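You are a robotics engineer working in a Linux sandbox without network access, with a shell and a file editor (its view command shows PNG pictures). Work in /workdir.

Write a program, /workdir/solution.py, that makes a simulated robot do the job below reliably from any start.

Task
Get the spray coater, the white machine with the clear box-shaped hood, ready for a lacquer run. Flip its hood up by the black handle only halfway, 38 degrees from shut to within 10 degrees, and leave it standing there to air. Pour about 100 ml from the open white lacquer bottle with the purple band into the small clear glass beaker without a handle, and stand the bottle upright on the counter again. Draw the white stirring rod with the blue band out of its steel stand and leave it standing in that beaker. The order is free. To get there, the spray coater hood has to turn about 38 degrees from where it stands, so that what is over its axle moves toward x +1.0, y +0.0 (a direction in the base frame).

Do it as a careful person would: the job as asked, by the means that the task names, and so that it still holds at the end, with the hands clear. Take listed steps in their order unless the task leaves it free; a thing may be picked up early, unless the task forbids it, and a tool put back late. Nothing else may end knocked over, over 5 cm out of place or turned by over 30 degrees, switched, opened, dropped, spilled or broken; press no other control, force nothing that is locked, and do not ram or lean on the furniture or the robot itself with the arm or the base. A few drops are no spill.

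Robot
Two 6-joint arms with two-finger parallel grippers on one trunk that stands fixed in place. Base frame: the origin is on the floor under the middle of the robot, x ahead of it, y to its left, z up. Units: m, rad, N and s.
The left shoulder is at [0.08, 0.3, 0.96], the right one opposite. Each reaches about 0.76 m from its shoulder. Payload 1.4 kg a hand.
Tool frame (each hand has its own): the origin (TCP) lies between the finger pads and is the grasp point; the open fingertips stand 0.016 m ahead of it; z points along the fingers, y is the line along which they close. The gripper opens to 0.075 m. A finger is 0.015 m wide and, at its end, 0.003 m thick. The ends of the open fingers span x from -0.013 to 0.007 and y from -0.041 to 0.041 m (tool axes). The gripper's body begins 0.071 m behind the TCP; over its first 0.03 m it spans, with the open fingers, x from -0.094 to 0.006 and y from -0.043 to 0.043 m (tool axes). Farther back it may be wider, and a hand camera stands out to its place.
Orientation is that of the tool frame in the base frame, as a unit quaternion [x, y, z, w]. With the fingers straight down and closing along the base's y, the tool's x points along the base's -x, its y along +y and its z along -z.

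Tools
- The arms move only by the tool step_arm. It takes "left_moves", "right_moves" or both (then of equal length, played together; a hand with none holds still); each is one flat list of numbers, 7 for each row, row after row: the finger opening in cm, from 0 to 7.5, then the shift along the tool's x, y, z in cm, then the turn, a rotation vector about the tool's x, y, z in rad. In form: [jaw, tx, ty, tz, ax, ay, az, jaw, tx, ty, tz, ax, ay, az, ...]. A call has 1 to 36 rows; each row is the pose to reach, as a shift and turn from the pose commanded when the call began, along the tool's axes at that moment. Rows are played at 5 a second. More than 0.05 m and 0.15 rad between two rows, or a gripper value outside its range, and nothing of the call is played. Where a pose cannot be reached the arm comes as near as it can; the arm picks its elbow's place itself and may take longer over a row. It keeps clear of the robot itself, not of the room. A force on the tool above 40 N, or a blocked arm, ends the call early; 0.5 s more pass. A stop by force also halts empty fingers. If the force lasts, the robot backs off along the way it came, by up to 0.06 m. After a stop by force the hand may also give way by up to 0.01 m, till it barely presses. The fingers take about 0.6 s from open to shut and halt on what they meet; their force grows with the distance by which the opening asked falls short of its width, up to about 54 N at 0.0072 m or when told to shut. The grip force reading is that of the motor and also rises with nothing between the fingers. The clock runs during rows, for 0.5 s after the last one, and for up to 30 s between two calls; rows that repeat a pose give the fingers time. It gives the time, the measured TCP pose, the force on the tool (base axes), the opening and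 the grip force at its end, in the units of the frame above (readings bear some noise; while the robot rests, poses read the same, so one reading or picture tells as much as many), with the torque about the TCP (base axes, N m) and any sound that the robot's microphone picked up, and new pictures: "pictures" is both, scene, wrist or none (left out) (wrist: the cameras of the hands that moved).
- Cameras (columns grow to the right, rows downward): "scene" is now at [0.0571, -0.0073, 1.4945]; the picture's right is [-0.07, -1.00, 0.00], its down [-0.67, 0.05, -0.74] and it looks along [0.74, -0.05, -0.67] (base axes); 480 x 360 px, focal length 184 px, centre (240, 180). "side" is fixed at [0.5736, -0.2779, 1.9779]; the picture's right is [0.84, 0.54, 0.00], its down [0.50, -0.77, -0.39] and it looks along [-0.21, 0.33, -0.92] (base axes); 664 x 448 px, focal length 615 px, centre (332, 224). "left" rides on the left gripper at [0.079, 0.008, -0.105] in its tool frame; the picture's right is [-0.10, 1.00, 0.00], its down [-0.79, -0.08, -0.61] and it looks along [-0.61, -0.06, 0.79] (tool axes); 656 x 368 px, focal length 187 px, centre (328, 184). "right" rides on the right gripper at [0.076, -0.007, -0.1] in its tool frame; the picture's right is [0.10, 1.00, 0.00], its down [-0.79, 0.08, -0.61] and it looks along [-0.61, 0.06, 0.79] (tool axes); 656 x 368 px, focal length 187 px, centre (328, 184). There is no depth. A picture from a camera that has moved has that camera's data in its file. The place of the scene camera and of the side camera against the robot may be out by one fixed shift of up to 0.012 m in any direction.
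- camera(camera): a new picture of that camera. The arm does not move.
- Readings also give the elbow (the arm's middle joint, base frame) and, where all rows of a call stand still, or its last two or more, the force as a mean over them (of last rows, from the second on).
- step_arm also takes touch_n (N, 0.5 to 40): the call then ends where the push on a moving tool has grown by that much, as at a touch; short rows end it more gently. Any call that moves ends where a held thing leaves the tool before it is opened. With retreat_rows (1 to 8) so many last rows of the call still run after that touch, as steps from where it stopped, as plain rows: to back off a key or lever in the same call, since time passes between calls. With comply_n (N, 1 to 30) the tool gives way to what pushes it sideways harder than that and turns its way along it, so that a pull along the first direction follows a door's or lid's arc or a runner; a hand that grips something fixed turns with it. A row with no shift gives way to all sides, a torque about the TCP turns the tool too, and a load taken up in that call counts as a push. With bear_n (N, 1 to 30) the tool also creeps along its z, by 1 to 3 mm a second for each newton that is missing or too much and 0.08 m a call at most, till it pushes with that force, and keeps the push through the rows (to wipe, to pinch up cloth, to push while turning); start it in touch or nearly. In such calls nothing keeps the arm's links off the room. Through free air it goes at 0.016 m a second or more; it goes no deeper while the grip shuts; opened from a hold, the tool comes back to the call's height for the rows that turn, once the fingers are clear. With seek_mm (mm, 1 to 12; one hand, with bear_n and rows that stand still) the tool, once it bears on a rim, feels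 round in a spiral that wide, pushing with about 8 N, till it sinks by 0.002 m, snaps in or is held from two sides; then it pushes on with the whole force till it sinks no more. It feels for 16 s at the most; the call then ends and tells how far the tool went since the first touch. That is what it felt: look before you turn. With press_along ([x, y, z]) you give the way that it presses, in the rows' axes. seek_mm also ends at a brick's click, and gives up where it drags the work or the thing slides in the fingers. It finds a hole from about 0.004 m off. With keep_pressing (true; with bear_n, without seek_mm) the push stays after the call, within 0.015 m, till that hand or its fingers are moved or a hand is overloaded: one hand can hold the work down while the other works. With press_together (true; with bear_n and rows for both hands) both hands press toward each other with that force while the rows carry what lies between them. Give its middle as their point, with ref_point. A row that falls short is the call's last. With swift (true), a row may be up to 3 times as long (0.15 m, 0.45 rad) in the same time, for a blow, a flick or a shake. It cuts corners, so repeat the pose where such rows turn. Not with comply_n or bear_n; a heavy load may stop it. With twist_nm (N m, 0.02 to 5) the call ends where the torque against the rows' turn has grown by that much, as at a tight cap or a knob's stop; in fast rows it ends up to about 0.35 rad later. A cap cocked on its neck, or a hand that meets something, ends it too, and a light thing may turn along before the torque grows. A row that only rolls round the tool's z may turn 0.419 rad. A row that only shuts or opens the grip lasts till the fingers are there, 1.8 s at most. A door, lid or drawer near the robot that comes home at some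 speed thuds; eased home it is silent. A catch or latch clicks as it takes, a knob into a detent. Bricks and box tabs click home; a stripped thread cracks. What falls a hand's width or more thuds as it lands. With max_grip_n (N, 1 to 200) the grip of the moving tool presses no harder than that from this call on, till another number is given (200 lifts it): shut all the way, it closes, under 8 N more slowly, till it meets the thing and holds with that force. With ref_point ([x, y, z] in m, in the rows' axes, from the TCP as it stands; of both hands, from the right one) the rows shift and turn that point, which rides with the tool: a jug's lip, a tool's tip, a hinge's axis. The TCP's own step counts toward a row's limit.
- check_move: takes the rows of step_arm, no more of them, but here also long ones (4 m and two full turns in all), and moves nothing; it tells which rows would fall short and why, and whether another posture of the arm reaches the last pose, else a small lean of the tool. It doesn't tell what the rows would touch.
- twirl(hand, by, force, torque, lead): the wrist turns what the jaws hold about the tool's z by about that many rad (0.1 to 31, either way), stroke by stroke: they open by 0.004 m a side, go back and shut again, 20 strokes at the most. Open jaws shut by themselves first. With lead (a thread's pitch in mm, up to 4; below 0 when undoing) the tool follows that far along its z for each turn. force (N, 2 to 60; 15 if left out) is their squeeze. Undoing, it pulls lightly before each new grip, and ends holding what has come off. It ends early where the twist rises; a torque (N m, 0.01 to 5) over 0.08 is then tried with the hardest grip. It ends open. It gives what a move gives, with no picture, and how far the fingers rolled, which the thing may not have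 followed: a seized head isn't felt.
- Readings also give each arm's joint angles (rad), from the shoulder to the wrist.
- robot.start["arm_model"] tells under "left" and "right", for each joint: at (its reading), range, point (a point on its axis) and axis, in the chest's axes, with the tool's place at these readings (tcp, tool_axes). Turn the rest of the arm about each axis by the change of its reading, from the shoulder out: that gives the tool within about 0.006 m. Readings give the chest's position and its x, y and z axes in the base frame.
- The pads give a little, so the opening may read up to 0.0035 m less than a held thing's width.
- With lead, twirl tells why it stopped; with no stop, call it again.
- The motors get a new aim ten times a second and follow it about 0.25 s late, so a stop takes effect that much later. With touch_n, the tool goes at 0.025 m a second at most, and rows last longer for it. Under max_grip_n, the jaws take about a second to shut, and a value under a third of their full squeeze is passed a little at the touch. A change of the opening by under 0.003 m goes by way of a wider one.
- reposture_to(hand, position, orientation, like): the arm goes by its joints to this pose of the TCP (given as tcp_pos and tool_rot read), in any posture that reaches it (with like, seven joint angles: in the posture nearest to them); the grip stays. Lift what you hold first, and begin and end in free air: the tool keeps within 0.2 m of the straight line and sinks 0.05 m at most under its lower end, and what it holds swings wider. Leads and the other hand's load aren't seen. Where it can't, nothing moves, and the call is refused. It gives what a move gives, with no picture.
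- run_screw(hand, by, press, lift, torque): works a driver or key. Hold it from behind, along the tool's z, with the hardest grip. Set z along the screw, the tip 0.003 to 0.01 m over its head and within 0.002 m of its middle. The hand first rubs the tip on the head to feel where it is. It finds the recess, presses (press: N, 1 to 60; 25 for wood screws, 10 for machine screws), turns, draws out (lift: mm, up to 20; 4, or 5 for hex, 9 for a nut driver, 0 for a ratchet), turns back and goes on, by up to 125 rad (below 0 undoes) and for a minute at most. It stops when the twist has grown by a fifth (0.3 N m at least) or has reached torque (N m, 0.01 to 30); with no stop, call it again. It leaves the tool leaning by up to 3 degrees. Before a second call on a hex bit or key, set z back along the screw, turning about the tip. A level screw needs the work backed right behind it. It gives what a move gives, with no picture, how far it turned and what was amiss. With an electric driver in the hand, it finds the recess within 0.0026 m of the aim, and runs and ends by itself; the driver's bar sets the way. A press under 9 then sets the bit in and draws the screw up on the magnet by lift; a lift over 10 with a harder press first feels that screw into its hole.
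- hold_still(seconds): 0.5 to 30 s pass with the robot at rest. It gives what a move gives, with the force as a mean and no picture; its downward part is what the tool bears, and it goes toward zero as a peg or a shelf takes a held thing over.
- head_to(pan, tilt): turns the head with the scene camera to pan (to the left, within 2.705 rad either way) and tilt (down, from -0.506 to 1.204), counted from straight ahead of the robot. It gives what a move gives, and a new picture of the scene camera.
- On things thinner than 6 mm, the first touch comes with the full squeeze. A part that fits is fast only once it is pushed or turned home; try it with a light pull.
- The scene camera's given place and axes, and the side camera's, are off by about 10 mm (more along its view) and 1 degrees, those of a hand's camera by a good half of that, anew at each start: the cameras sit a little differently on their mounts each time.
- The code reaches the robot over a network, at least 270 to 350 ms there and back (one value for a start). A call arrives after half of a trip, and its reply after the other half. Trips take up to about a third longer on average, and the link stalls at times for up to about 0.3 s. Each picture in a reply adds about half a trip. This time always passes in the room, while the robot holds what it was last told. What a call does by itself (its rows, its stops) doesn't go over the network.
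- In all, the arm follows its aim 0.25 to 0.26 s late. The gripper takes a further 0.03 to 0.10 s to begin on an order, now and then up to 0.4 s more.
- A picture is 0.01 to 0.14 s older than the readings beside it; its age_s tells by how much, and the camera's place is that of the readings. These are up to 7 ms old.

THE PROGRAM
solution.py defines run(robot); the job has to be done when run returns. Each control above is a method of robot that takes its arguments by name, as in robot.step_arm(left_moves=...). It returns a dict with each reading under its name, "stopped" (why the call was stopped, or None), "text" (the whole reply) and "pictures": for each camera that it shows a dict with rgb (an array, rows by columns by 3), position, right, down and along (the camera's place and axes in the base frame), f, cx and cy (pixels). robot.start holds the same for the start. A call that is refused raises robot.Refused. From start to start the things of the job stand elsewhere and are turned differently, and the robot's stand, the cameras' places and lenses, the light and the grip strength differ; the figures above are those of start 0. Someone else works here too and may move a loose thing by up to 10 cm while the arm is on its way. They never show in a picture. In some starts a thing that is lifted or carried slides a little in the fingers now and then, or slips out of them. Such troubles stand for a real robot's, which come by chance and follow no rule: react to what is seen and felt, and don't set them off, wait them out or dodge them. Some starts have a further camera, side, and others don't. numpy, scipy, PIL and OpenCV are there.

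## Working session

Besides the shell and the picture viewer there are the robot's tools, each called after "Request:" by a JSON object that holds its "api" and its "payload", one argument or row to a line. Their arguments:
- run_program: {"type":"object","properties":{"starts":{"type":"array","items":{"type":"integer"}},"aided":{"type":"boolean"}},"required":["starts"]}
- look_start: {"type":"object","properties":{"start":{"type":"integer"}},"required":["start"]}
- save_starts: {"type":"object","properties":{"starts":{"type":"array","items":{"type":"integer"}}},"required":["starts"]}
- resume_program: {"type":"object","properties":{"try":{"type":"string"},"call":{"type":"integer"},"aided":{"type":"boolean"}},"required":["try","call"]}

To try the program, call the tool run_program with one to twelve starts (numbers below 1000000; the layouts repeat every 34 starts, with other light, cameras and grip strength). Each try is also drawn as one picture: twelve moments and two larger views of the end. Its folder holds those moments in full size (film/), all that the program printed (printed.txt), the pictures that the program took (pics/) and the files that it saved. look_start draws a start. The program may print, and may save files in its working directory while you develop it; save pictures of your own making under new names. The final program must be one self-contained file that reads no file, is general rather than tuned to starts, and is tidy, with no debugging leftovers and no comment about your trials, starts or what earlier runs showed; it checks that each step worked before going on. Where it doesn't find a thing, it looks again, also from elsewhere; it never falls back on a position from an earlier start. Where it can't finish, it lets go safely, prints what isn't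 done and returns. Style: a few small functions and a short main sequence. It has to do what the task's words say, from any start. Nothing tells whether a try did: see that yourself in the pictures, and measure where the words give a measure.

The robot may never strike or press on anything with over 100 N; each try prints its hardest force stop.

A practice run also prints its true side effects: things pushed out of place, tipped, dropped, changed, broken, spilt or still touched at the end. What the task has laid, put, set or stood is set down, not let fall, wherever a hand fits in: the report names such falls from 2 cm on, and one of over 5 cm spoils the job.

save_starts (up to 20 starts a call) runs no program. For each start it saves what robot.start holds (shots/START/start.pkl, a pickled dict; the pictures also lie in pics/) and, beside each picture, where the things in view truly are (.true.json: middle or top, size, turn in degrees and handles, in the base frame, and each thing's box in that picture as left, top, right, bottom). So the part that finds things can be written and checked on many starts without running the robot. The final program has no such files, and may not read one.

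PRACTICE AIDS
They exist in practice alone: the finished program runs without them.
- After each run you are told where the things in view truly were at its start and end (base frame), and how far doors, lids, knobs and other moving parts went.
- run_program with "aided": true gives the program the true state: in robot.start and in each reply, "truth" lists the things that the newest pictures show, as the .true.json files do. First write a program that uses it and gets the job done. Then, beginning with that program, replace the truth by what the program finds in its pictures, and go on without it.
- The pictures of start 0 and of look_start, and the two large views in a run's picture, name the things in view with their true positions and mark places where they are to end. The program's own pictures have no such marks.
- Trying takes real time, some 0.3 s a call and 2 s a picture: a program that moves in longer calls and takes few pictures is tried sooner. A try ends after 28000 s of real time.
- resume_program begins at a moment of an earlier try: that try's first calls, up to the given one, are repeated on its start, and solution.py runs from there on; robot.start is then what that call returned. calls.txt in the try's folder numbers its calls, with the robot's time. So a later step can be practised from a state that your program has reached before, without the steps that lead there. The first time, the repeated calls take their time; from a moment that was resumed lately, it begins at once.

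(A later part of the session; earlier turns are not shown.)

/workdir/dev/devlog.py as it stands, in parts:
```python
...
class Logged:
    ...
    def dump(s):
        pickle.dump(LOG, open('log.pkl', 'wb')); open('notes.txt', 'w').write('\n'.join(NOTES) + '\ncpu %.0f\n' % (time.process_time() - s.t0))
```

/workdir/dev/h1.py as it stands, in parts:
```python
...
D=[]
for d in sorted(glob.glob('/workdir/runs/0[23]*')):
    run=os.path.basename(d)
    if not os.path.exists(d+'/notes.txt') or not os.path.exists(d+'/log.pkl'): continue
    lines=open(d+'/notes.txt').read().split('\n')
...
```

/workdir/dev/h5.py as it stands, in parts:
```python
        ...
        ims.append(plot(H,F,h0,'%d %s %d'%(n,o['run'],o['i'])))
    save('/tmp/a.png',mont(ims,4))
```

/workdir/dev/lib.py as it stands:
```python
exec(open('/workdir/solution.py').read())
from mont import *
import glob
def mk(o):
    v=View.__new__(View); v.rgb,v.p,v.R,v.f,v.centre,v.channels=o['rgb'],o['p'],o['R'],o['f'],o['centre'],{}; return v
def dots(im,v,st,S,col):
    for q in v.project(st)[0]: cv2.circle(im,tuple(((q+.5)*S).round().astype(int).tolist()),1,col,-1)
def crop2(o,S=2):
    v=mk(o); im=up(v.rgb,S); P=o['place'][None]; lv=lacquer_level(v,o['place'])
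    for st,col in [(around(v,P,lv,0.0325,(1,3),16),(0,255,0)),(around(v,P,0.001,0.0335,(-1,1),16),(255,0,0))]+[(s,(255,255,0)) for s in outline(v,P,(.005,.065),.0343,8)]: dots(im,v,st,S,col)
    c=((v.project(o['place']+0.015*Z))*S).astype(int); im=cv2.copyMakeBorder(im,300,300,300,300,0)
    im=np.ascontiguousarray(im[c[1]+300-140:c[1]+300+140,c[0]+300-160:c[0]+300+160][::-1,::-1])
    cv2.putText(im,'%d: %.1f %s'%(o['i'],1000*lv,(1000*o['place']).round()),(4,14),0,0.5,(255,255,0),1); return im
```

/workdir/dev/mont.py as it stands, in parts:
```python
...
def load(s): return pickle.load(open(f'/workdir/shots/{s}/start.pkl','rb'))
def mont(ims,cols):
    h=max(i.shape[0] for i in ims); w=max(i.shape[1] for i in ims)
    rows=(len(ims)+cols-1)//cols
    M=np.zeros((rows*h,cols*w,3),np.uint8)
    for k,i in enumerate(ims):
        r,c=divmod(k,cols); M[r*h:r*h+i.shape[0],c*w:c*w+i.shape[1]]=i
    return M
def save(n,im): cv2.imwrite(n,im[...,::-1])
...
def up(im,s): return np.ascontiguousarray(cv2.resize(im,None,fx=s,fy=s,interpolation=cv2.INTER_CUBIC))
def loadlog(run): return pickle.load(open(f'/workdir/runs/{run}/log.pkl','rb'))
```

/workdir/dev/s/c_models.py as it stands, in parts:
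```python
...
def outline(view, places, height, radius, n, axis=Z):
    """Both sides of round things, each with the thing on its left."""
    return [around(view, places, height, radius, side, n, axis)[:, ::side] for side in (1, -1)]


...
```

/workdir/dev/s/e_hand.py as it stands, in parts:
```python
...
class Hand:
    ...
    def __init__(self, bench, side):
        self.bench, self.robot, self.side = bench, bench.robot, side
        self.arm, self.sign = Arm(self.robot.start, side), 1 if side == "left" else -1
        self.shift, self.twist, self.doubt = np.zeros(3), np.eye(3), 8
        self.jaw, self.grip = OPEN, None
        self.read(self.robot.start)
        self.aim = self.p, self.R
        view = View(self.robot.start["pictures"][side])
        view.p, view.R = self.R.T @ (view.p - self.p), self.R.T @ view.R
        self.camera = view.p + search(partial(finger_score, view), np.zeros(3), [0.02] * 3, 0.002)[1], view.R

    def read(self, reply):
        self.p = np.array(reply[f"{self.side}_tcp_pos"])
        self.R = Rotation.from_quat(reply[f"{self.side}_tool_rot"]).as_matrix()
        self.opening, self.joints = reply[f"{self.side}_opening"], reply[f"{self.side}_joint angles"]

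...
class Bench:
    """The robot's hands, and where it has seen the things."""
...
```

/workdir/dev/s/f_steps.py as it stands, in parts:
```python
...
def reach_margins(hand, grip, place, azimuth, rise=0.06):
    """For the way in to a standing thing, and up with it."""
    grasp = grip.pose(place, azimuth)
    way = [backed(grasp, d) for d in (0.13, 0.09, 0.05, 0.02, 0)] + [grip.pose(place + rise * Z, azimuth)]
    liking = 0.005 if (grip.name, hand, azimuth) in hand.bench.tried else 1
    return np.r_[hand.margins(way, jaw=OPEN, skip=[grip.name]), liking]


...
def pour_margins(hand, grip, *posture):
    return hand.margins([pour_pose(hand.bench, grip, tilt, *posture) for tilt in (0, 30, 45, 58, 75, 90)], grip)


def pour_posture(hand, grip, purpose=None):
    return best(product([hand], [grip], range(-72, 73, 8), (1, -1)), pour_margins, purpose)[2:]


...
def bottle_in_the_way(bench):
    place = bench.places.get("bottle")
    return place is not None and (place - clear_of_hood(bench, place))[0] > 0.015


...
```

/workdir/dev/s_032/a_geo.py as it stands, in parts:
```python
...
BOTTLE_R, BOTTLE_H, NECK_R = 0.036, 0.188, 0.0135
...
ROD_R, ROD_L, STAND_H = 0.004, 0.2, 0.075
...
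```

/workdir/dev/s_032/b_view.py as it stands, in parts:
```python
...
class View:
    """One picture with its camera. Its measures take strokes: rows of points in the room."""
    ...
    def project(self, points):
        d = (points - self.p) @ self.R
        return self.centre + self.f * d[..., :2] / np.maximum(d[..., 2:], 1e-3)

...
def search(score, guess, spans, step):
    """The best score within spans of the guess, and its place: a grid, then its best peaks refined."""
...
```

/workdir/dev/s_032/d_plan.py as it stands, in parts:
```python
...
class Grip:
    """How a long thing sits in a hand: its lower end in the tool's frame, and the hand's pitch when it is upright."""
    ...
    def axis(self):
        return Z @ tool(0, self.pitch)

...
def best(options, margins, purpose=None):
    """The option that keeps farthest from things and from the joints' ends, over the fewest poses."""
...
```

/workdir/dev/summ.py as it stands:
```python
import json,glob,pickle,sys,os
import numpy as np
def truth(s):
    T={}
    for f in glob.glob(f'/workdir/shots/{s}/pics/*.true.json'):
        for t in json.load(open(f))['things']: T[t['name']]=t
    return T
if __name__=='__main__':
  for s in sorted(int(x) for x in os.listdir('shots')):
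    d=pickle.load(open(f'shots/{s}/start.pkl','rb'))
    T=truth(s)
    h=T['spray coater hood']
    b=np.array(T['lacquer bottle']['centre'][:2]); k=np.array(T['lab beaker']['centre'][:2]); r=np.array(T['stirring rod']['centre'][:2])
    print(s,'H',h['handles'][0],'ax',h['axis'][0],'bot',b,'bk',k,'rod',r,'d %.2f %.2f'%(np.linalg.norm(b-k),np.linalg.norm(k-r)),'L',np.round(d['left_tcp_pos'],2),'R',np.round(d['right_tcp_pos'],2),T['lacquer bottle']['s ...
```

View /workdir/runs/033_start517147/film.png

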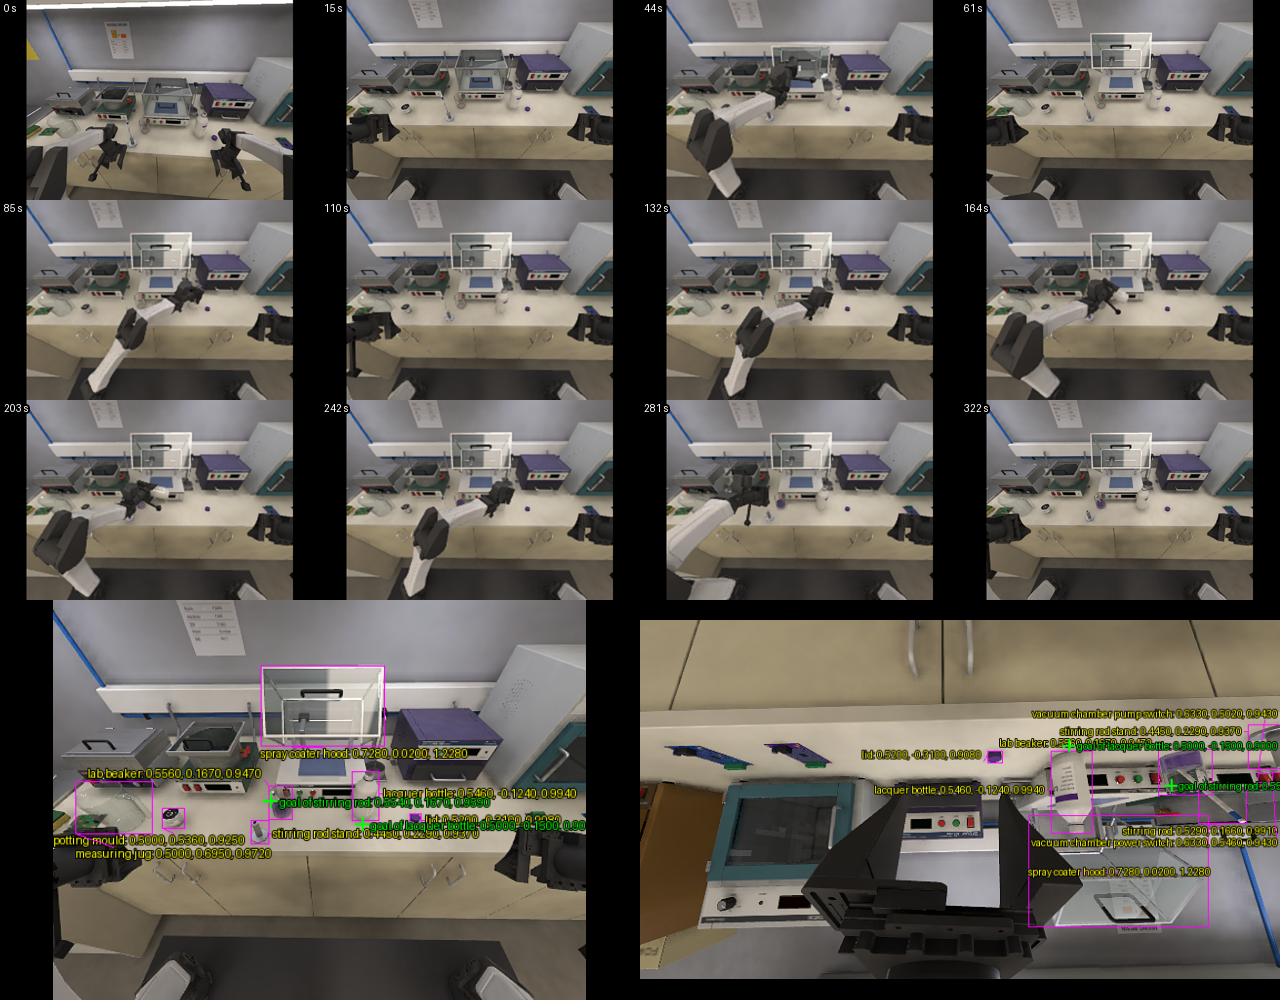

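```bash
cd /workdir/dev; sed -n 44,76p ../runs/033_start517147/notes.txt | cut -c1-170 | sed 's#attempt/persist/##'; echo; sed -n 44,72p ../runs/030_start517147/notes.txt | cut -c1-170 | sed 's#attempt/persist/##'; python3 - <<'EOF'
from mont import *
for run,a,b in (('033_start517147',27,40),('032_start520115',27,39)):
    L=loadlog(run)
    for i in range(a,b):
        w,r=L[i]
        s='left' if '517' in run else 'right'
        if s+'_opening' in r: print(i+1,round(r['t'],1),r[s+'_opening'],r[s+'_finger_force'],r[s+'_force'],r[s+'_moment'],r.get('sound'))
EOF
```

```text
      coater 0.59
      spot hood 0.98 37.1
      spot rod 0.57 [456.  213.2 900. ]
      spot beaker 0.5 [565.1 152.2 900. ]
      spot bottle 0.32 [ 567.1 -229.8  900. ]
      plan take the bottle and pour ['left', 9, -50] room 2
      plan move [] room 40
 23 t74 pour_lacquer/take/travel/move l p[ 483 -126 1024] lag[ 1 -6  1] sag[-0.  -0.5 -0.9] op74.9 
 24 t75 pour_lacquer/take/look/picture l p[ 483 -126 1024] lag[ 1 -5  1] sag[-0.  -0.5 -0.9] op74.9 
      coater 0.11
      look left shift [0. 0. 0.] twist [ 0.7 -2.1 -3.5]
      find bottle 0.56 [-6.2  5.1  3.2]
 25 t78 pour_lacquer/take/move l p[ 525 -181 1024] lag[-1 -4 -5] sag[ 0.7  0.4 -0.6] op74.9 
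 26 t80 pour_lacquer/take/look/picture l p[ 525 -181 1024] lag[-1 -4 -6] sag[ 0.7  0.4 -0.6] op74.9 
      coater 0.05
      look left shift [0. 0. 0.] twist [ 0.8 -2.3 -3.6]
      find bottle 0.54 [-3.6  1.5 -0.7]
 27 t84 pour_lacquer/take/move l p[ 557 -224 1008] lag[-1 -2 -7] sag[0.5 0.6 0. ] op74.9 
 28 t85 pour_lacquer/take/set_jaw l p[ 557 -224 1008] lag[-1 -2 -7] sag[0.5 0.6 0.1] op69.5 
 29 t87 pour_lacquer/move l p[ 552 -218 1012] lag[ 4 -8 43] sag[-5.4 -4.6 -0. ] op69.5 
 30 t89 pour_lacquer/move l p[ 560 -227 1048] lag[ 2 -4 58] sag[-6.5 -6.  -0.2] op69.5 
 31 t90 pour_lacquer/look/picture* l p[ 560 -227 1046] lag[ 1 -4 59] sag[-6.5 -6.  -0.2] op69.5 
      held 0.45 [102.7   0.   13.7] 7.8
      look left shift [0. 0. 0.] twist [ 0.8 -2.3 -3.6]
      plan pour ['left', np.float64(7.785329474322655), -8, 1] room 17
      plan move [] room 21
 33 t93 pour_lacquer/persist/pour/travel/move* l p[ 552 -211 1036] lag[ 0 -3 74] sag[-7.6 -6.8  0.3] op69.5 
 34 t95 pour_lacquer/persist/pour/travel/move* l p[ 544 -194 1044] lag[ 0 -3 70] sag[-7.4 -6.9 -0. ] op69.5 
 35 t96 pour_lacquer/persist/pour/travel/move* l p[ 534 -177 1046] lag[ 1 -3 71] sag[-7.7 -7.1  0.4] op69.5 
 36 t97 pour_lacquer/persist/pour/travel/move* l p[ 525 -161 1054] lag[ 1 -3 68] sag[-7.7 -7.   0.2] op69.5 
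 37 t98 pour_lacquer/persist/pour/travel/move* l p[ 516 -144 1060] lag[ 2 -3 66] sag[-7.6 -7.1  0.4] op69.5 
 38 t99 pour_lacquer/persist/pour/travel/move* l p[ 510 -128 1083] lag[-1 -2 46] sag[-5.3 -4.9  0.2] op70.9 
 39 t100 pour_lacquer/persist/pour/travel/move l p[ 509 -124 1124] lag[0 0 0] sag[0. 0. 0.] op0.5 stopped in row 2 (left hand): the held thing left the to

      coater 0.58
      spot hood 0.96 36.4
      spot bottle 0.32 [ 560.4 -227.8  900. ]
      spot beaker 0.58 [557.9 151.8 900. ]
      spot rod 0.59 [448.6 212.2 900. ]
      plan take the bottle and pour ['right', 9, 0] room 8
      plan move [] room 69
 23 t68 pour_lacquer/take/travel/move r p[ 431 -229 1030] lag[ 1  1 -5] sag[-0.2  0.2  0.1] op75.0 
 24 t69 pour_lacquer/take/look/picture r p[ 431 -229 1030] lag[ 1  1 -5] sag[-0.2  0.2  0.1] op75.0 
      coater 0.45
      look right shift [ 11.6 -15.  -17.6] twist [ 2.8  3.3 -2.1]
      find bottle 0.79 [3.  2.3 1.1]
 25 t73 pour_lacquer/take/move r p[ 490 -211 1025] lag[3 1 4] sag[-0.1 -0.5  0. ] op75.0 
 26 t74 pour_lacquer/take/look/picture r p[ 490 -211 1025] lag[3 1 3] sag[-0.2 -0.5  0.1] op75.0 
      coater 0.44
      look right shift [ 13.8 -10.5 -16.9] twist [ 2.8  3.8 -1.7]
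      find bottle 0.72 [-0.6  2.6 -0.4]
 27 t77 pour_lacquer/take/move r p[ 549 -212 1026] lag[3 0 0] sag[ 0.  -0.3  0.2] op75.0 
 28 t79 pour_lacquer/take/set_jaw r p[ 550 -211 1026] lag[3 0 0] sag[-0.1 -0.2 -0. ] op71.1 
 29 t81 pour_lacquer/move r p[ 544 -213 1031] lag[ 8  0 47] sag[ 1.9 -7.4 -0.1] op71.1 
 30 t82 pour_lacquer/move r p[ 550 -212 1062] lag[ 6  0 62] sag[  2.7 -10.4  -0.2] op71.2 
 31 t84 pour_lacquer/look/picture r p[ 550 -212 1062] lag[ 6  0 62] sag[  2.7 -10.4  -0.2] op71.2 
      held 0.61 [104.6   0.   18.8] 8.4
      look right shift [ 13.8 -10.5 -16.9] twist [ 2.8  3.8 -1.7]
      plan pour ['right', np.float64(8.438501360771795), 0, 1] room 15
      plan move [] room 15
 32 t91 pour_lacquer/persist/pour/travel/move r p[ 530   52 1152] lag[ 2 -2 41] sag[ 5.9 -4.6 -0.2] op71.2 
 33 t92 pour_lacquer/persist/pour/move r p[ 525   52 1124] lag[ 1 -4 46] sag[ 6.4 -5.1 -0.6] op71.2 
 34 t95 pour_lacquer/persist/pour/move r p[ 528   50 1142] lag[-1 -3 32] sag[ 2.9 -3.7 -0.9] op71.1 
28 85.2 0.0695 52.3 [-5.0, 5.8, -0.8] [-0.14, -0.16, -0.09] None
29 87.1 0.0695 52.7 [-13.0, 14.4, -7.2] [-0.13, -0.15, -0.01] None
30 89.3 0.0695 53.4 [9.3, -9.5, -1.8] [0.12, 0.08, -0.07] None
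31 90.4 0.0695 53.2 [7.0, -7.4, -4.0] [-0.02, 0.01, 0.01] None
33 93.4 0.0695 53.0 [9.3, -8.5, -4.3] [0.01, -0.03, -0.04] None
34 94.6 0.0695 53.3 [9.1, -8.9, -2.1] [0.05, 0.01, -0.04] None
35 95.7 0.0695 53.2 [10.8, -11.4, -1.4] [0.15, 0.07, 0.0] None
36 96.9 0.0695 52.6 [8.9, -8.3, -2.5] [0.11, 0.03, -0.02] None
37 98.0 0.0695 53.0 [10.1, -9.4, -2.1] [0.09, -0.01, -0.06] None
38 99.1 0.0709 0.1 [6.1, -5.5, 0.0] [0.12, 0.1, -0.06] None
39 100.3 0.0005 39.0 [-3.5, 2.7, -0.5] [0.0, -0.06, 0.01] None
40 101.3 0.0005 39.1 [-2.2, 3.0, -0.4] [-0.03, 0.02, -0.03] None
28 85.4 0.0707 54.0 [-3.1, -0.9, 0.5] [-0.04, 0.0, -0.06] None
29 87.2 0.0707 54.4 [0.1, 1.5, -7.3] [0.06, -0.12, 0.01] None
30 88.3 0.0707 54.1 [0.7, 0.4, -7.6] [0.01, -0.06, -0.01] None
31 89.3 0.0707 54.1 [1.0, 1.1, -6.9] [-0.08, -0.02, -0.01] None
32 90.4 0.0707 54.2 [-2.0, -2.5, -8.0] [0.05, -0.08, -0.01] None
33 91.5 0.0707 54.2 [3.9, 1.9, -6.5] [0.01, -0.03, 0.07] None
34 92.5 0.0707 54.0 [1.0, 0.4, -8.1] [-0.03, -0.03, -0.02] None
35 93.6 0.0707 53.7 [0.9, 1.2, -6.7] [0.02, 0.01, 0.02] None
37 96.1 0.0707 54.0 [-2.2, -2.0, -2.4] [-0.1, 0.06, 0.1] None
38 97.7 0.0001 41.8 [0.4, -0.4, -2.0] [0.02, 0.05, 0.0] None
39 98.7 0.0001 41.8 [-0.2, -0.3, 0.3] [-0.01, 0.0, 0.01] None
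```

```bash
cd /workdir/dev; rm /tmp/held.pkl; cat > r1.py <<'EOF'
from lib import *
import os, re
D=[]
for d in sorted(glob.glob('/workdir/runs/0[23]*')):
    run=os.path.basename(d)
    if not os.path.exists(d+'/notes.txt') or not os.path.exists(d+'/log.pkl') or int(run[:3])<20: continue
    L=loadlog(run); start=L[0][1]
    for i,(w,r) in enumerate(L):
        if 'dip_rod' in w and r.get('pictures'):
            side,pic=list(r['pictures'].items())[0]
            if side=='scene': continue
            v=View(start['pictures'][side]); p=np.array(start[side+'_tcp_pos']); R=Rotation.from_quat(start[side+'_tool_rot']).as_matrix()
            v.p,v.R=R.T@(v.p-p),R.T@v.R
            cam=v.p+search(partial(finger_score,v),np.zeros(3),[0.02]*3,0.002)[1],v.R
            v=View(pic); D.append(dict(run=run,i=i+1,rgb=v.rgb,f=v.f,centre=v.centre,p=cam[0],R=cam[1],side=side))
pickle.dump(D,open('/tmp/rod.pkl','wb')); print(len(D))
ims=[]
for o in D[::5][:15]:
    v=mk(o); g=Grip('rod',.14,38,.008); im=up(v.rgb,1)
    for s in outline(v,g.foot[None],(0,.2),ROD_R*2,11,g.axis[None]): dots(im,v,s,1,(255,255,0))
    im=np.ascontiguousarray(im[::-1,::-1][:,170:490]); cv2.putText(im,o['run'][-9:]+' %d'%o['i'],(4,14),0,0.5,(255,255,0),1); ims.append(im)
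save('/tmp/a.png',mont(ims,5))
EOF
python3 r1.py
```

```text
75
```

View /tmp/a.png

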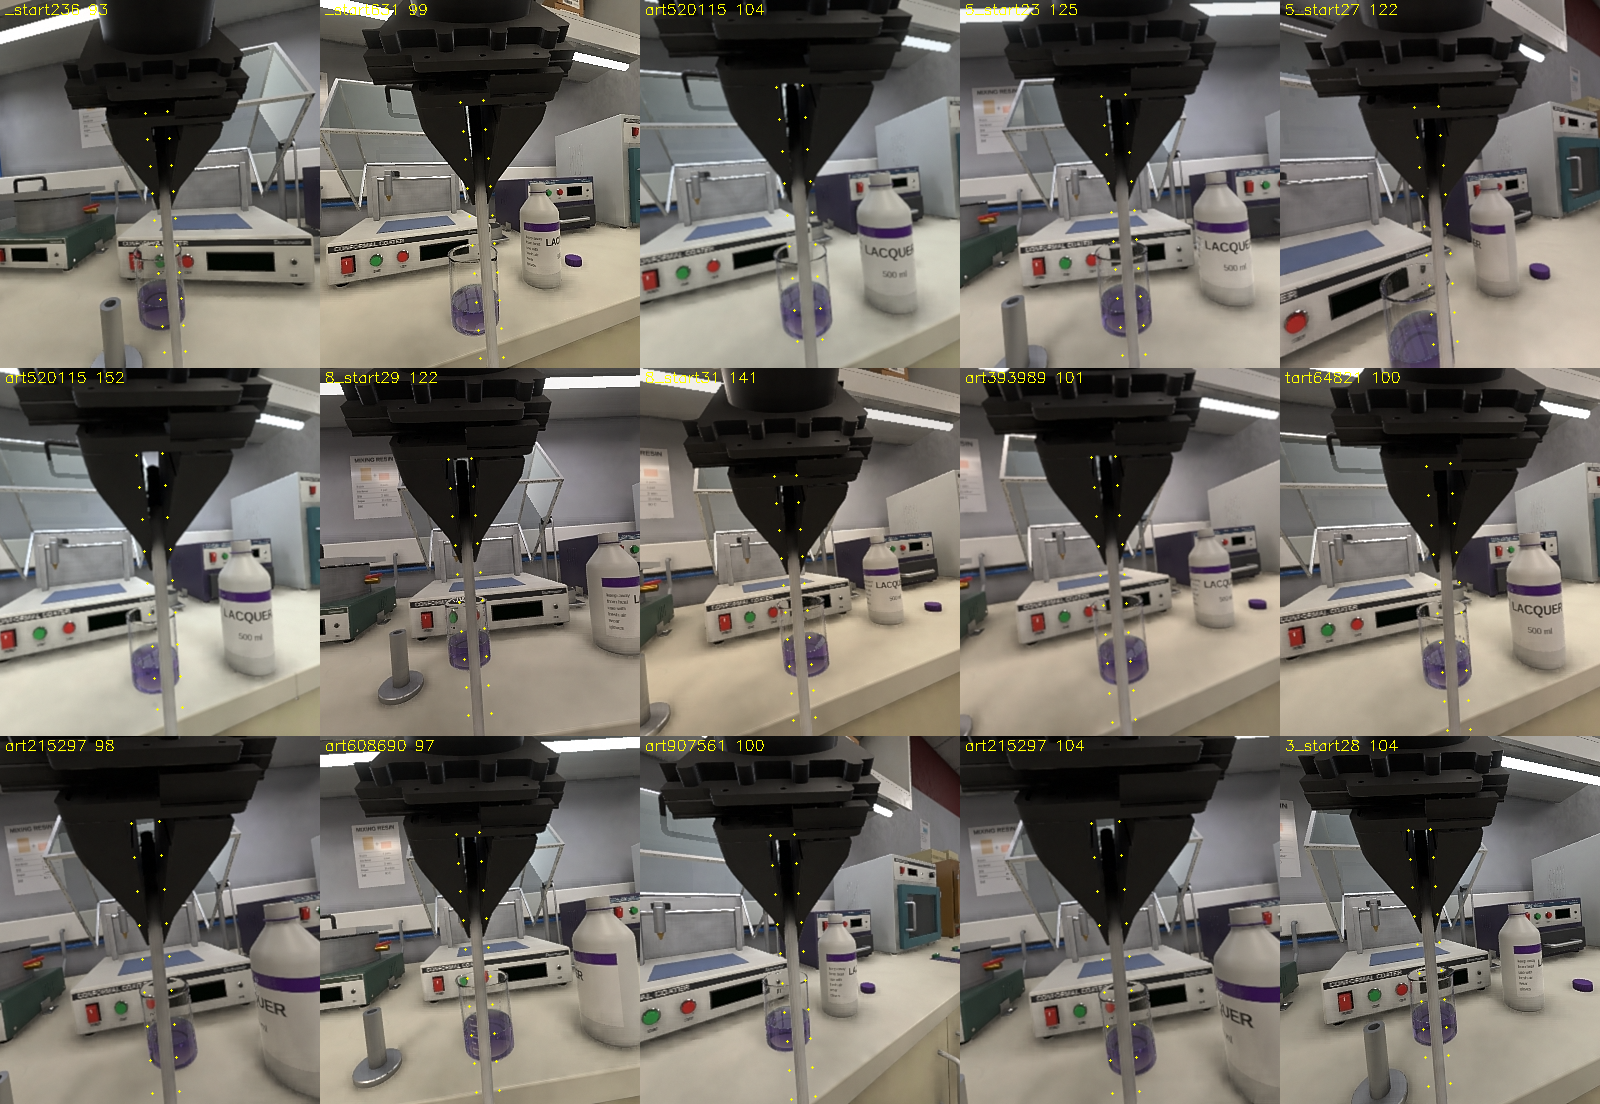

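```bash
cd /workdir/dev; cat > r2.py <<'EOF'
from lib import *
D=pickle.load(open('/tmp/rod.pkl','rb'))
ims=[]
for o in sorted(D,key=lambda o:o['run'][9:]):
    if o['run'].split('start')[1] not in ('520115','24','228391','761469','517147','28','31'): continue
    v=mk(o); g=Grip('rod',.14,38,.008); S=3; im=up((255*(v.rgb/255.)**.5).astype(np.uint8),S)
    for s in outline(v,g.foot[None],(0.1,.2),ROD_R*2,11,g.axis[None]): dots(im,v,s,S,(255,255,0))
    c=(S*v.project(np.zeros(3))).astype(int)
    im=np.ascontiguousarray(im[c[1]-120:c[1]+330,c[0]-75:c[0]+75][::-1,::-1]); cv2.putText(im,o['run'][:3]+' '+o['run'][9:],(4,14),0,0.5,(255,255,0),1); ims.append(im)
save('/tmp/a.png',mont(ims,10))
EOF
python3 r2.py
```

```text
(no output)
```

View /tmp/a.png

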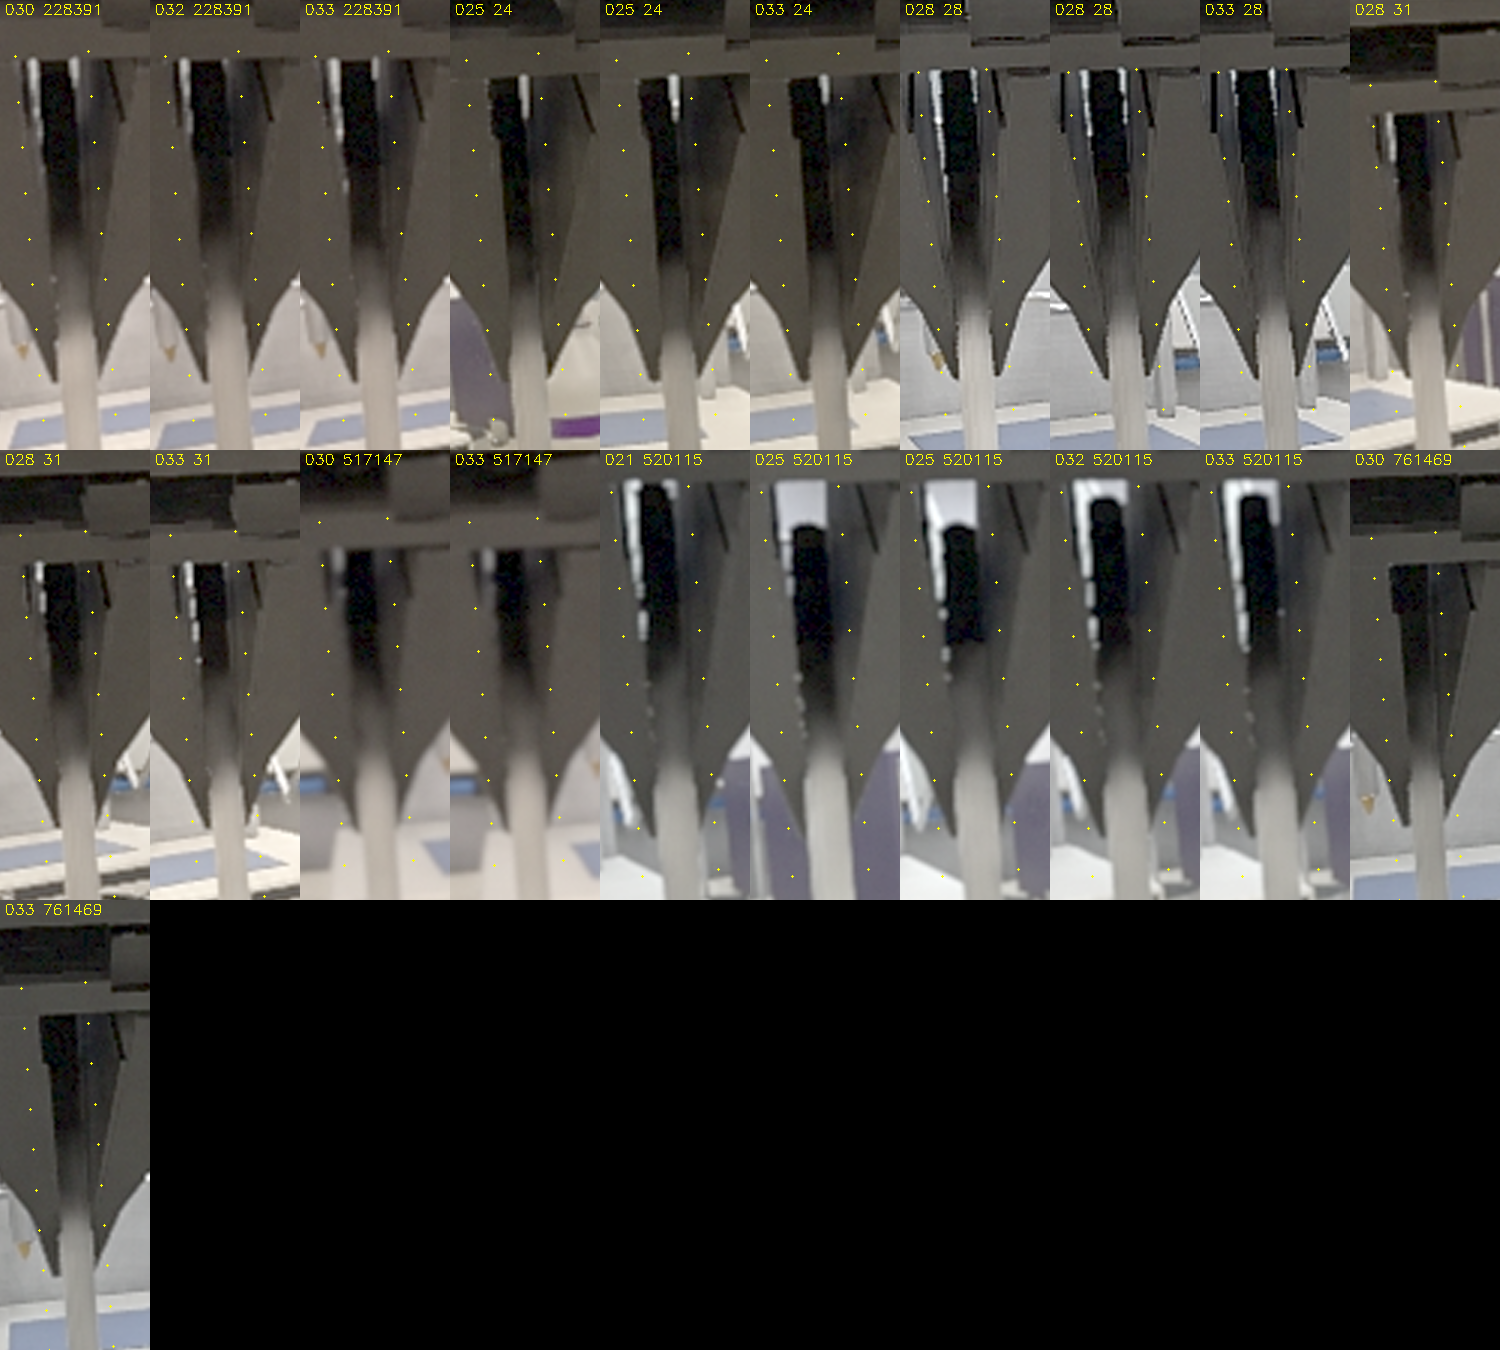

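```bash
cd /workdir/dev; cat pl.py | head -60; ls ../shots | wc -l; ls ../shots/0 ../shots/0/pics; python3 - <<'EOF'
import json,glob,numpy as np
for s in range(34):
    T={}
    for f in glob.glob(f'/workdir/shots/{s}/pics/*.true.json'):
        j=json.load(open(f)); j=j if isinstance(j,list) else j.get('things',j)
        for t in j: T[t['name']]=t
    g=lambda n:np.array(T[n].get('middle',T[n].get('top')))[:2]
    h=g('spray coater hood'); c=h-[.141,0]
    print(s,(1000*c).round(),'bottle',(1000*(g('lacquer bottle')-c)).round(),'beaker',(1000*(g('lab beaker')-c)).round(),'rod',(1000*(g('stirring rod stand')-c)).round())
EOF
```

```text
exec(open('/workdir/dev/s/a_geo.py').read())
from mont import *; from summ import truth
import time
def joint_room(model,chest,p,R):
    free=np.ptp(model['range'],axis=1)>0
    at,span,points,axes=(np.array(model[k])[free] for k in('at','range','point','axis'))
    q=np.zeros((len(p),6))
    for _ in range(25):
        M,t,P,A=np.eye(3)[None],np.array(chest)[None],[],[]
        for point,axis,angle in zip(points,axes,q.T):
            P.append(np.broadcast_to(M@point+t,p.shape)); A.append(np.broadcast_to(M@axis,p.shape))
            M=M@rot(angle[:,None]*axis); t=P[-1]-M@point
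        tcp=M@model['tcp']+t; A=np.stack(A,1)
        e=np.c_[p-tcp,0.2*rotvec(R@model['tool_axes']@M.transpose(0,2,1))]
        J=np.concatenate([np.cross(A,tcp[:,None]-np.stack(P,1)),0.2*A],-1)
        dq=np.linalg.solve(J@J.transpose(0,2,1)+1e-4*np.eye(6),J@e[...,None])[...,0]
        q=np.clip(q+dq/np.maximum(1,np.abs(dq).max(1,keepdims=True)/0.4),*(span.T-at))
    return np.minimum(at+q-span[:,0],span[:,1]-at-q).min(1)-20*np.linalg.norm(e,axis=1),at+q
FB=np.array([(-3,2,10,7),(-8,4,-8,12),(-4,7,-35,13),(-30,7,-35,13),(-8,12,-62,16),(-44,12,-60,16),(-80,12,-64,16)])/1000
BB=np.array([(-18,22,-93,26),(-70,22,-93,26),(-44,0,-125,34),(-44,0,-170,40),(-44,0,-215,50),(82,0,-110,22),(35,0,-125,15)])/1000
def hand_balls(o):
    h=np.r_[FB+(0,o/2,0,0),BB]; return np.r_[h,h[h[:,1]>0]*(1,-1,1,1)]
def box(P,lo,hi):
    d=np.maximum(np.array(lo)-P,P-np.array(hi)); return np.linalg.norm(np.maximum(d,0),axis=-1)+np.minimum(d.max(-1),0)
def post(P,r,h):
    return box(np.stack([np.hypot(P[...,0],P[...,1]),P[...,2]],-1),(-1,-1),(r,h))
def dist(W,P,skip=()):
    C=P-W['coater']; H=(C-HINGE)@turn(Y,W['hood'])+HINGE
    D=dict(counter=box(C,(-.2,-2,-1),(1,2,0)),base=box(C,(.012,-.168,0),(.33,.168,.09)),left=box(C,(.04,.2,0),(1,2,.25)),right=box(C,(.1,-2,0),(1,-.17,.27)),
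      hood=box(H,(.032,-.162,.09),(.32,.162,.27)),handle=box(H,(-.005,-.055,.193),(.035,.055,.203)))
    D['bottle']=np.minimum(post(P-W['bottle'],BOTTLE_R,.15),post(P-W['bottle'],.017,BOTTLE_H))
    D['beaker']=post(P-W['beaker'],BEAKER_R+.003,BEAKER_H)
    D['stand']=np.minimum(post(P-W['rod'],.028,.008),post(P-W['rod'],.01,STAND_H)); D['rod']=post(P-W['rod'],.005,.21)
    return {k:v for k,v in D.items() if k not in skip}
def gaps(W,poses,balls,skip=()):
    p,R=map(np.array,zip(*poses)); P=p[:,None]+balls[:,:3]@R.transpose(0,2,1)
    D={k:(v-balls[:,3]).min() for k,v in dist(W,P,skip).items()}
    k=min(D,key=D.get); return D[k],k
def world(s,hood=38):
    T=truth(s); g=lambda n:np.r_[T[n]['centre'][:2],.9]
    return dict(coater=np.r_[T['spray coater hood']['handles'][0][:2],.9],hood=hood,bottle=g('lacquer bottle'),beaker=g('lab beaker'),rod=g('stirring rod'))
D0=load(0)
def rooms(side,ways):
    p,R=map(np.array,zip(*[x for w in ways for x in w])); r,q=joint_room(D0['arm_model'][side],D0['chest position'],p,R)
    return r.reshape(len(ways),-1).min(1)
BOT=np.array([(h,r) for h,r in((.01,.038),(.04,.036),(.07,.036),(.1,.036),(.13,.036),(.16,.02),(.18,.015))])
GH=0.08; GP=20
def pourway(W,az,d,up=0.04):
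    G=tool(0,GP); out=[]
    for th,al,hi in zip([0,30,45,60,72,88],[-.1,-.06,-.035,-.015,-.012,-.012],[.125,.11,.09,.062,up+.008,up]):
        B=turn(heading(d+90),th); lip=W['beaker']+al*heading(d)+(BEAKER_H+hi)*Z
        out.append((lip-B@((BOTTLE_H-GH)*Z+NECK_R*heading(d)),B@tool(az,GP)))
    return out
if __name__=='__main__':
  held=np.c_[(BOT[:,:1]-GH)*Z@tool(0,GP),BOT[:,1]]
  for s in range(34):
    W=world(s); t0=time.time()
    azs=range(-30,61,10); ways=[[(W['bottle']+GH*Z-b*heading(a)+u*Z,tool(a,GP)) for b,u in((.13,.03),(.07,0),(0.035,0),(0,0),(0,.07))] for a in azs]
    rm=rooms('right',ways); gp=[gaps(W,w,hand_balls(.075),('bottle','counter')) for w in ways]
    print(s,'grasp',' '.join('%d:%d/%d'%(a,1000*g[0],np.degrees(r)) for a,g,r in zip(azs,gp,rm) if r>.05 and g[0]>.01))
40
../shots/0:
pics
start.pkl

../shots/0/pics:
000_left.json
000_left.png
000_left.true.json
000_right.json
000_right.png
000_right.true.json
000_scene.json
000_scene.png
000_scene.true.json
000_side.json
000_side.png
000_side.true.jsonTraceback (most recent call last):
  File "<stdin>", line 8, in <module>
  File "<stdin>", line 7, in <lambda>
IndexError: too many indices for array: array is 0-dimensional, but 1 were indexed
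```

```bash
cd /workdir/dev; cat > p1.py <<'EOF'
from lib import *
from summ import truth
def world(s):
    T=truth(s); g=lambda n:np.r_[T[n]['centre'][:2],.9]
    return dict(coater=np.r_[T['spray coater hood']['handles'][0][:2],.9],bottle=g('lacquer bottle'),beaker=g('lab beaker'),rod=g('stirring rod'),stand=g('stirring rod'))
if __name__=='__main__':
  for s in range(34):
    W=world(s); c=W['coater']; f=lambda n:(1000*(W[n]-c)[:2]).round().astype(int)
    print(s,(1000*c[:2]).round().astype(int),'bottle',f('bottle'),'beaker',f('beaker'),'rod',f('rod'))
EOF
python3 p1.py; grep -l "pour_margins" t*.py
```

```text
0 [586  70] bottle [-153 -216] beaker [-110  -11] rod [-141  104]
1 [586  70] bottle [-113 -210] beaker [-142  -87] rod [-141  111]
2 [586 -30] bottle [ -86 -183] beaker [-150   75] rod [-141  203]
3 [586  70] bottle [-144 -263] beaker [ -44 -109] rod [-141  112]
4 [586  70] bottle [ -45 -207] beaker [-30 -50] rod [-141   81]
5 [586  70] bottle [-133 -255] beaker [-32  57] rod [-112  142]
6 [636  70] bottle [-106 -234] beaker [ -58 -120] rod [-141  105]
7 [586  20] bottle [ -31 -233] beaker [-30 147] rod [-141  208]
8 [586 120] bottle [-119 -145] beaker [-34  82] rod [-141  189]
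9 [586  70] bottle [-117 -126] beaker [-47   8] rod [-141  170]
10 [586  20] bottle [ -65 -243] beaker [-23 -52] rod [-111  142]
11 [586  70] bottle [ -77 -186] beaker [-54 -76] rod [-141   90]
12 [586  70] bottle [ -60 -215] beaker [-79 -86] rod [-141   97]
13 [586 120] bottle [ -30 -115] beaker [-128   28] rod [-141  193]
14 [586  20] bottle [-108 -180] beaker [-25 113] rod [-141  185]
15 [586  70] bottle [-120  -90] beaker [-106  114] rod [-141  211]
16 [586 120] bottle [-103 -227] beaker [-30 167] rod [-141  210]
17 [636 120] bottle [-146 -235] beaker [-124  -93] rod [-141  179]
18 [586  70] bottle [   2 -261] beaker [ -72 -161] rod [-141   91]
19 [586  70] bottle [ -92 -219] beaker [-146  -72] rod [-141  199]
20 [586  70] bottle [   5 -216] beaker [-170   13] rod [-141  213]
21 [586 -30] bottle [ -60 -245] beaker [-84   8] rod [-141  200]
22 [586  70] bottle [-139 -125] beaker [-126   46] rod [-141  189]
23 [586  70] bottle [ -58 -174] beaker [-82 -18] rod [-141  100]
24 [586  70] bottle [ -36 -199] beaker [-107  -55] rod [-138  198]
25 [586 120] bottle [ -10 -234] beaker [-104  -15] rod [-114  142]
26 [636 -80] bottle [-113  -89] beaker [-56 115] rod [-141  194]
27 [636 120] bottle [ -34 -248] beaker [-76 -81] rod [-141  209]
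28 [586  70] bottle [ -57 -181] beaker [-64  -5] rod [-141   81]
29 [586  20] bottle [ -11 -197] beaker [-53  51] rod [-110  142]
30 [586 -30] bottle [ -32 -138] beaker [-25   4] rod [-112  142]
31 [586 -30] bottle [ -49 -198] beaker [-118   14] rod [-141  215]
32 [586  70] bottle [ -48 -250] beaker [-48  71] rod [-141  103]
33 [636 120] bottle [ -82 -214] beaker [-92 -94] rod [-141  205]
t62.py
t91.py
```

```bash
cd /workdir/dev; cat > p2.py <<'EOF'
# planner on random layouts
from p1 import *
import lib, time
class R0:
    start=load(0); Refused=Exception
B=Bench(R0())
def plan(W,hood=38):
    B.places=dict(W); B.hood=hood; B.tried=set()
    def reaching(hand, grip, azimuth): return reach_margins(hand, grip, B.places["bottle"], azimuth)
    def margins(hand, grip, azimuth):
        liking = 0.1 if grip is grips[0] else 0.008
        return np.r_[reaching(hand, grip, azimuth), pour_margins(hand, grip, *pour_posture(hand, grip)), liking]
    grips = Grip("bottle", 0.08, 20, 2 * BOTTLE_R), Grip("bottle", 0.105, 9, 2 * BOTTLE_R)
    plans = [best(product([hand], [grip], range(-70, 71, 10)), reaching) for hand in B.hands for grip in grips]
    h,g,a=best(plans,margins)
    return h.side,g.pitch,a,round(1000*reaching(h,g,a).min()),round(1000*pour_margins(h,g,*pour_posture(h,g)).min())
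def rand(rng):
    while 1:
        c=np.array([rng.choice([.586,.636],p=[.8,.2]),rng.choice([-.08,-.03,.02,.07,.12],p=[.05,.15,.15,.45,.2]),.9])
        b=c+[rng.uniform(-.155,.005),rng.uniform(-.265,-.09),0]; k=c+[rng.uniform(-.17,-.023),rng.uniform(-.16,.17),0]
        r=c+([-.141,rng.uniform(.08,.215),0] if rng.random()<.85 else [-.112,.142,0])
        if (b-c)[0]>-.028 and (b-c)[1]>-.195: continue
        if np.linalg.norm(b-k)<.115 or np.linalg.norm(k-r)<.095 or (k-b)[1]<.09: continue
        n=lambda:np.r_[rng.normal(0,.003,2),0]; off=np.r_[rng.normal(0,.008,2),0]
        return dict(coater=c+off,bottle=b+off+n(),beaker=k+off+n(),rod=r+off,stand=r+off)
if __name__=='__main__':
    rng=np.random.default_rng(int(sys.argv[1])); t=time.time(); out=[]
    for i in range(int(sys.argv[2])):
        W=rand(rng); c=W['coater']; f=lambda n:(1000*(W[n]-c)[:2]).round().astype(int)
        hood=38
        B.places=dict(W); B.hood=0
        if bottle_in_the_way(B): hood=0
        p=plan(W,hood); out.append((W,hood,p))
        if min(p[3:])<6: print((1000*c[:2]).round().astype(int),'bottle',f('bottle'),'beaker',f('beaker'),'rod',f('rod'),'hood',hood,p,flush=True)
    pickle.dump(out,open(f'/tmp/p2_{sys.argv[1]}.pkl','wb')); print('time',time.time()-t)
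EOF
python3 p2.py 1 120 > /tmp/o0 & python3 p2.py 2 120 > /tmp/o1; wait; cat /tmp/o0 /tmp/o1
```

```text
[590  61] bottle [-106 -150] beaker [-27 103] rod [-141  111] hood 38 ('right', 9, 0, 27, -8)
[598 -36] bottle [-106 -219] beaker [-32 126] rod [-141  131] hood 38 ('left', 20, -50, 2, -4)
time 311.2743647098541
[600  69] bottle [ -94 -186] beaker [-42  99] rod [-141  105] hood 38 ('left', 20, -10, 25, -4)
time 300.58200907707214
```

```bash
cd /workdir/dev; cat > p3.py <<'EOF'
from p2 import *
O=[o for k in (1,2) for o in pickle.load(open(f'/tmp/p2_{k}.pkl','rb'))]
r=np.array([min(o[2][3:]) for o in O]); print(np.percentile(r,[1,2,5,10,25,50]))
for W,hood,p in O:
    if min(p[3:])>8: continue
    B.places=dict(W); B.hood=hood; c=W['coater']; print(p,{k:(1000*v[:2]).round() for k,v in W.items()})
    for h in B.hands:
        for g in Grip("bottle", 0.08, 20, 2 * BOTTLE_R), Grip("bottle", 0.105, 9, 2 * BOTTLE_R):
            for skip in (),('rod',):
                B.places={k:v for k,v in W.items() if k not in skip}
                po=pour_posture(h,g); m=pour_margins(h,g,*po)
                print('  ',h.side,g.pitch,skip,po,(1000*m).round().astype(int),'reach',round(1000*max(reach_margins(h,g,W['bottle'],a).min() for a in range(-70,71,10))))
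EOF
python3 p3.py
```

```text
[-0.1  7.8 13.  19.  19.  19. ]
('right', 9, 0, 27, -8) {'coater': array([590.,  61.]), 'bottle': array([484., -89.]), 'beaker': array([564., 164.]), 'rod': array([449., 172.]), 'stand': array([449., 172.])}
   left 20 () (8, 1) [  4  14  21   2  -5 -10] reach 33
   left 20 ('rod',) (-48, 1) [43 63 58 28 23 20] reach 33
   left 9 () (8, 1) [ 4 14 21  2 -1 -8] reach 27
   left 9 ('rod',) (-48, 1) [43 62 58 27 25 27] reach 27
   right 20 () (8, 1) [  4   8  -9   1  -5 -10] reach 33
   right 20 ('rod',) (56, -1) [24 15 16 25 23 20] reach 33
   right 9 () (8, 1) [ 4 14 21  2 -1 -8] reach 27
   right 9 ('rod',) (48, -1) [33 33 38 27 25 27] reach 27
('left', 20, -40, 18, 7) {'coater': array([585.,  65.]), 'bottle': array([ 559., -169.]), 'beaker': array([552., 227.]), 'rod': array([444., 263.]), 'stand': array([444., 263.])}
   left 20 () (8, 1) [ 8 17 25  7 20 14] reach 18
   left 20 ('rod',) (24, -1) [43 68 64 28 23 20] reach 18
   left 9 () (8, 1) [ 8 17 25  7 15 14] reach 19
   left 9 ('rod',) (24, -1) [43 68 64 27 25 27] reach 19
   right 20 () (32, 1) [-20 -46 -48 -22  -5  -3] reach 19
   right 20 ('rod',) (32, 1) [-20 -46 -48 -22  -5  -3] reach 19
   right 9 () (48, -1) [-16 -11 -11 -13 -11 -11] reach 19
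   right 9 ('rod',) (64, -1) [15 10  7  7 14 11] reach 19
('left', 9, 0, 19, 6) {'coater': array([581., 129.]), 'bottle': array([536., -32.]), 'beaker': array([557., 180.]), 'rod': array([440., 250.]), 'stand': array([440., 250.])}
   left 20 () (-8, 1) [13 15  6 11 11  3] reach 19
   left 20 ('rod',) (-56, 1) [43 71 42 28 22 19] reach 19
   left 9 () (-8, 1) [13 15  6 11 13  6] reach 19
   left 9 ('rod',) (-64, 1) [43 57 47 27 22 20] reach 19
   right 20 () (72, -1) [3 6 0 6 7 7] reach 19
   right 20 ('rod',) (64, -1) [21 11  7  3 20 20] reach 19
   right 9 () (72, -1) [3 6 7 6 7 7] reach 19
   right 9 ('rod',) (72, -1) [28 36 26 16 18  9] reach 19
('right', 9, 0, 19, 8) {'coater': array([591.,  25.]), 'bottle': array([ 523., -160.]), 'beaker': array([565.,  71.]), 'rod': array([450., 112.]), 'stand': array([450., 112.])}
   left 20 () (8, 1) [ 4 13 20  1 18 14] reach 19
   left 20 ('rod',) (-64, 1) [43 63 61 28 23 20] reach 19
   left 9 () (0, 1) [15 20 36 21 14  8] reach 19
   left 9 ('rod',) (-48, 1) [43 62 57 27 25 27] reach 19
   right 20 () (8, 1) [ 4 13 20  1 18 14] reach 19
   right 20 ('rod',) (32, -1) [35 46 52 28 23 20] reach 19
   right 9 () (0, 1) [15 20 36 21 14  8] reach 19
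   right 9 ('rod',) (24, -1) [43 42 49 27 25 27] reach 19
('left', 20, -50, 2, -4) {'coater': array([598., -36.]), 'bottle': array([ 492., -255.]), 'beaker': array([566.,  90.]), 'rod': array([457.,  95.]), 'stand': array([457.,  95.])}
   left 20 () (-16, -1) [14  9  9  8  1 -4] reach 2
   left 20 ('rod',) (-40, 1) [43 62 59 28 23 20] reach 2
   left 9 () (-16, -1) [14  9  9  3 -2 -5] reach 19
   left 9 ('rod',) (-40, 1) [43 62 59 27 25 27] reach 19
   right 20 () (8, 1) [ 8 17 24  6 -3 -7] reach 33
   right 20 ('rod',) (40, -1) [43 45 55 28 23 20] reach 33
   right 9 () (8, 1) [  8  17  24   0  -4 -10] reach 28
   right 9 ('rod',) (40, -1) [43 63 59 27 25 27] reach 28
('left', 20, -20, 23, 8) {'coater': array([633.,  73.]), 'bottle': array([ 536., -147.]), 'beaker': array([592., 177.]), 'rod': array([492., 170.]), 'stand': array([492., 170.])}
   left 20 () (-16, -1) [24 19 18 18 15  8] reach 23
   left 20 ('rod',) (-32, 1) [43 64 62 28 23 20] reach 23
   left 9 () (-16, -1) [24 19 18  5 -4 -4] reach 22
   left 9 ('rod',) (32, -1) [43 64 62 27 25 27] reach 22
   right 20 () (56, -1) [ -2 -29 -29  -4 -10  -8] reach 28
   right 20 ('rod',) (56, -1) [  1 -29 -29   4   5   6] reach 28
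   right 9 () (64, -1) [-4 -1 -5 -3 -8 -3] reach 23
   right 9 ('rod',) (56, -1) [27 15 13 26 23 21] reach 23
('left', 20, -10, 25, -4) {'coater': array([600.,  69.]), 'bottle': array([ 507., -117.]), 'beaker': array([558., 168.]), 'rod': array([459., 173.]), 'stand': array([459., 173.])}
   left 20 () (-16, -1) [25 19 19 13  2 -4] reach 26
   left 20 ('rod',) (-40, 1) [43 72 65 28 23 20] reach 26
   left 9 () (16, 1) [ 4 17 17 -4 -4 -5] reach 22
   left 9 ('rod',) (-40, 1) [43 72 66 27 25 27] reach 22
   right 20 () (16, 1) [ 4 17  8 -4 14  8] reach 26
   right 20 ('rod',) (56, -1) [24 16 18 27 23 20] reach 26
   right 9 () (16, 1) [ 4 17 17 -4 -4 -5] reach 22
   right 9 ('rod',) (48, -1) [32 34 40 27 25 27] reach 22
```

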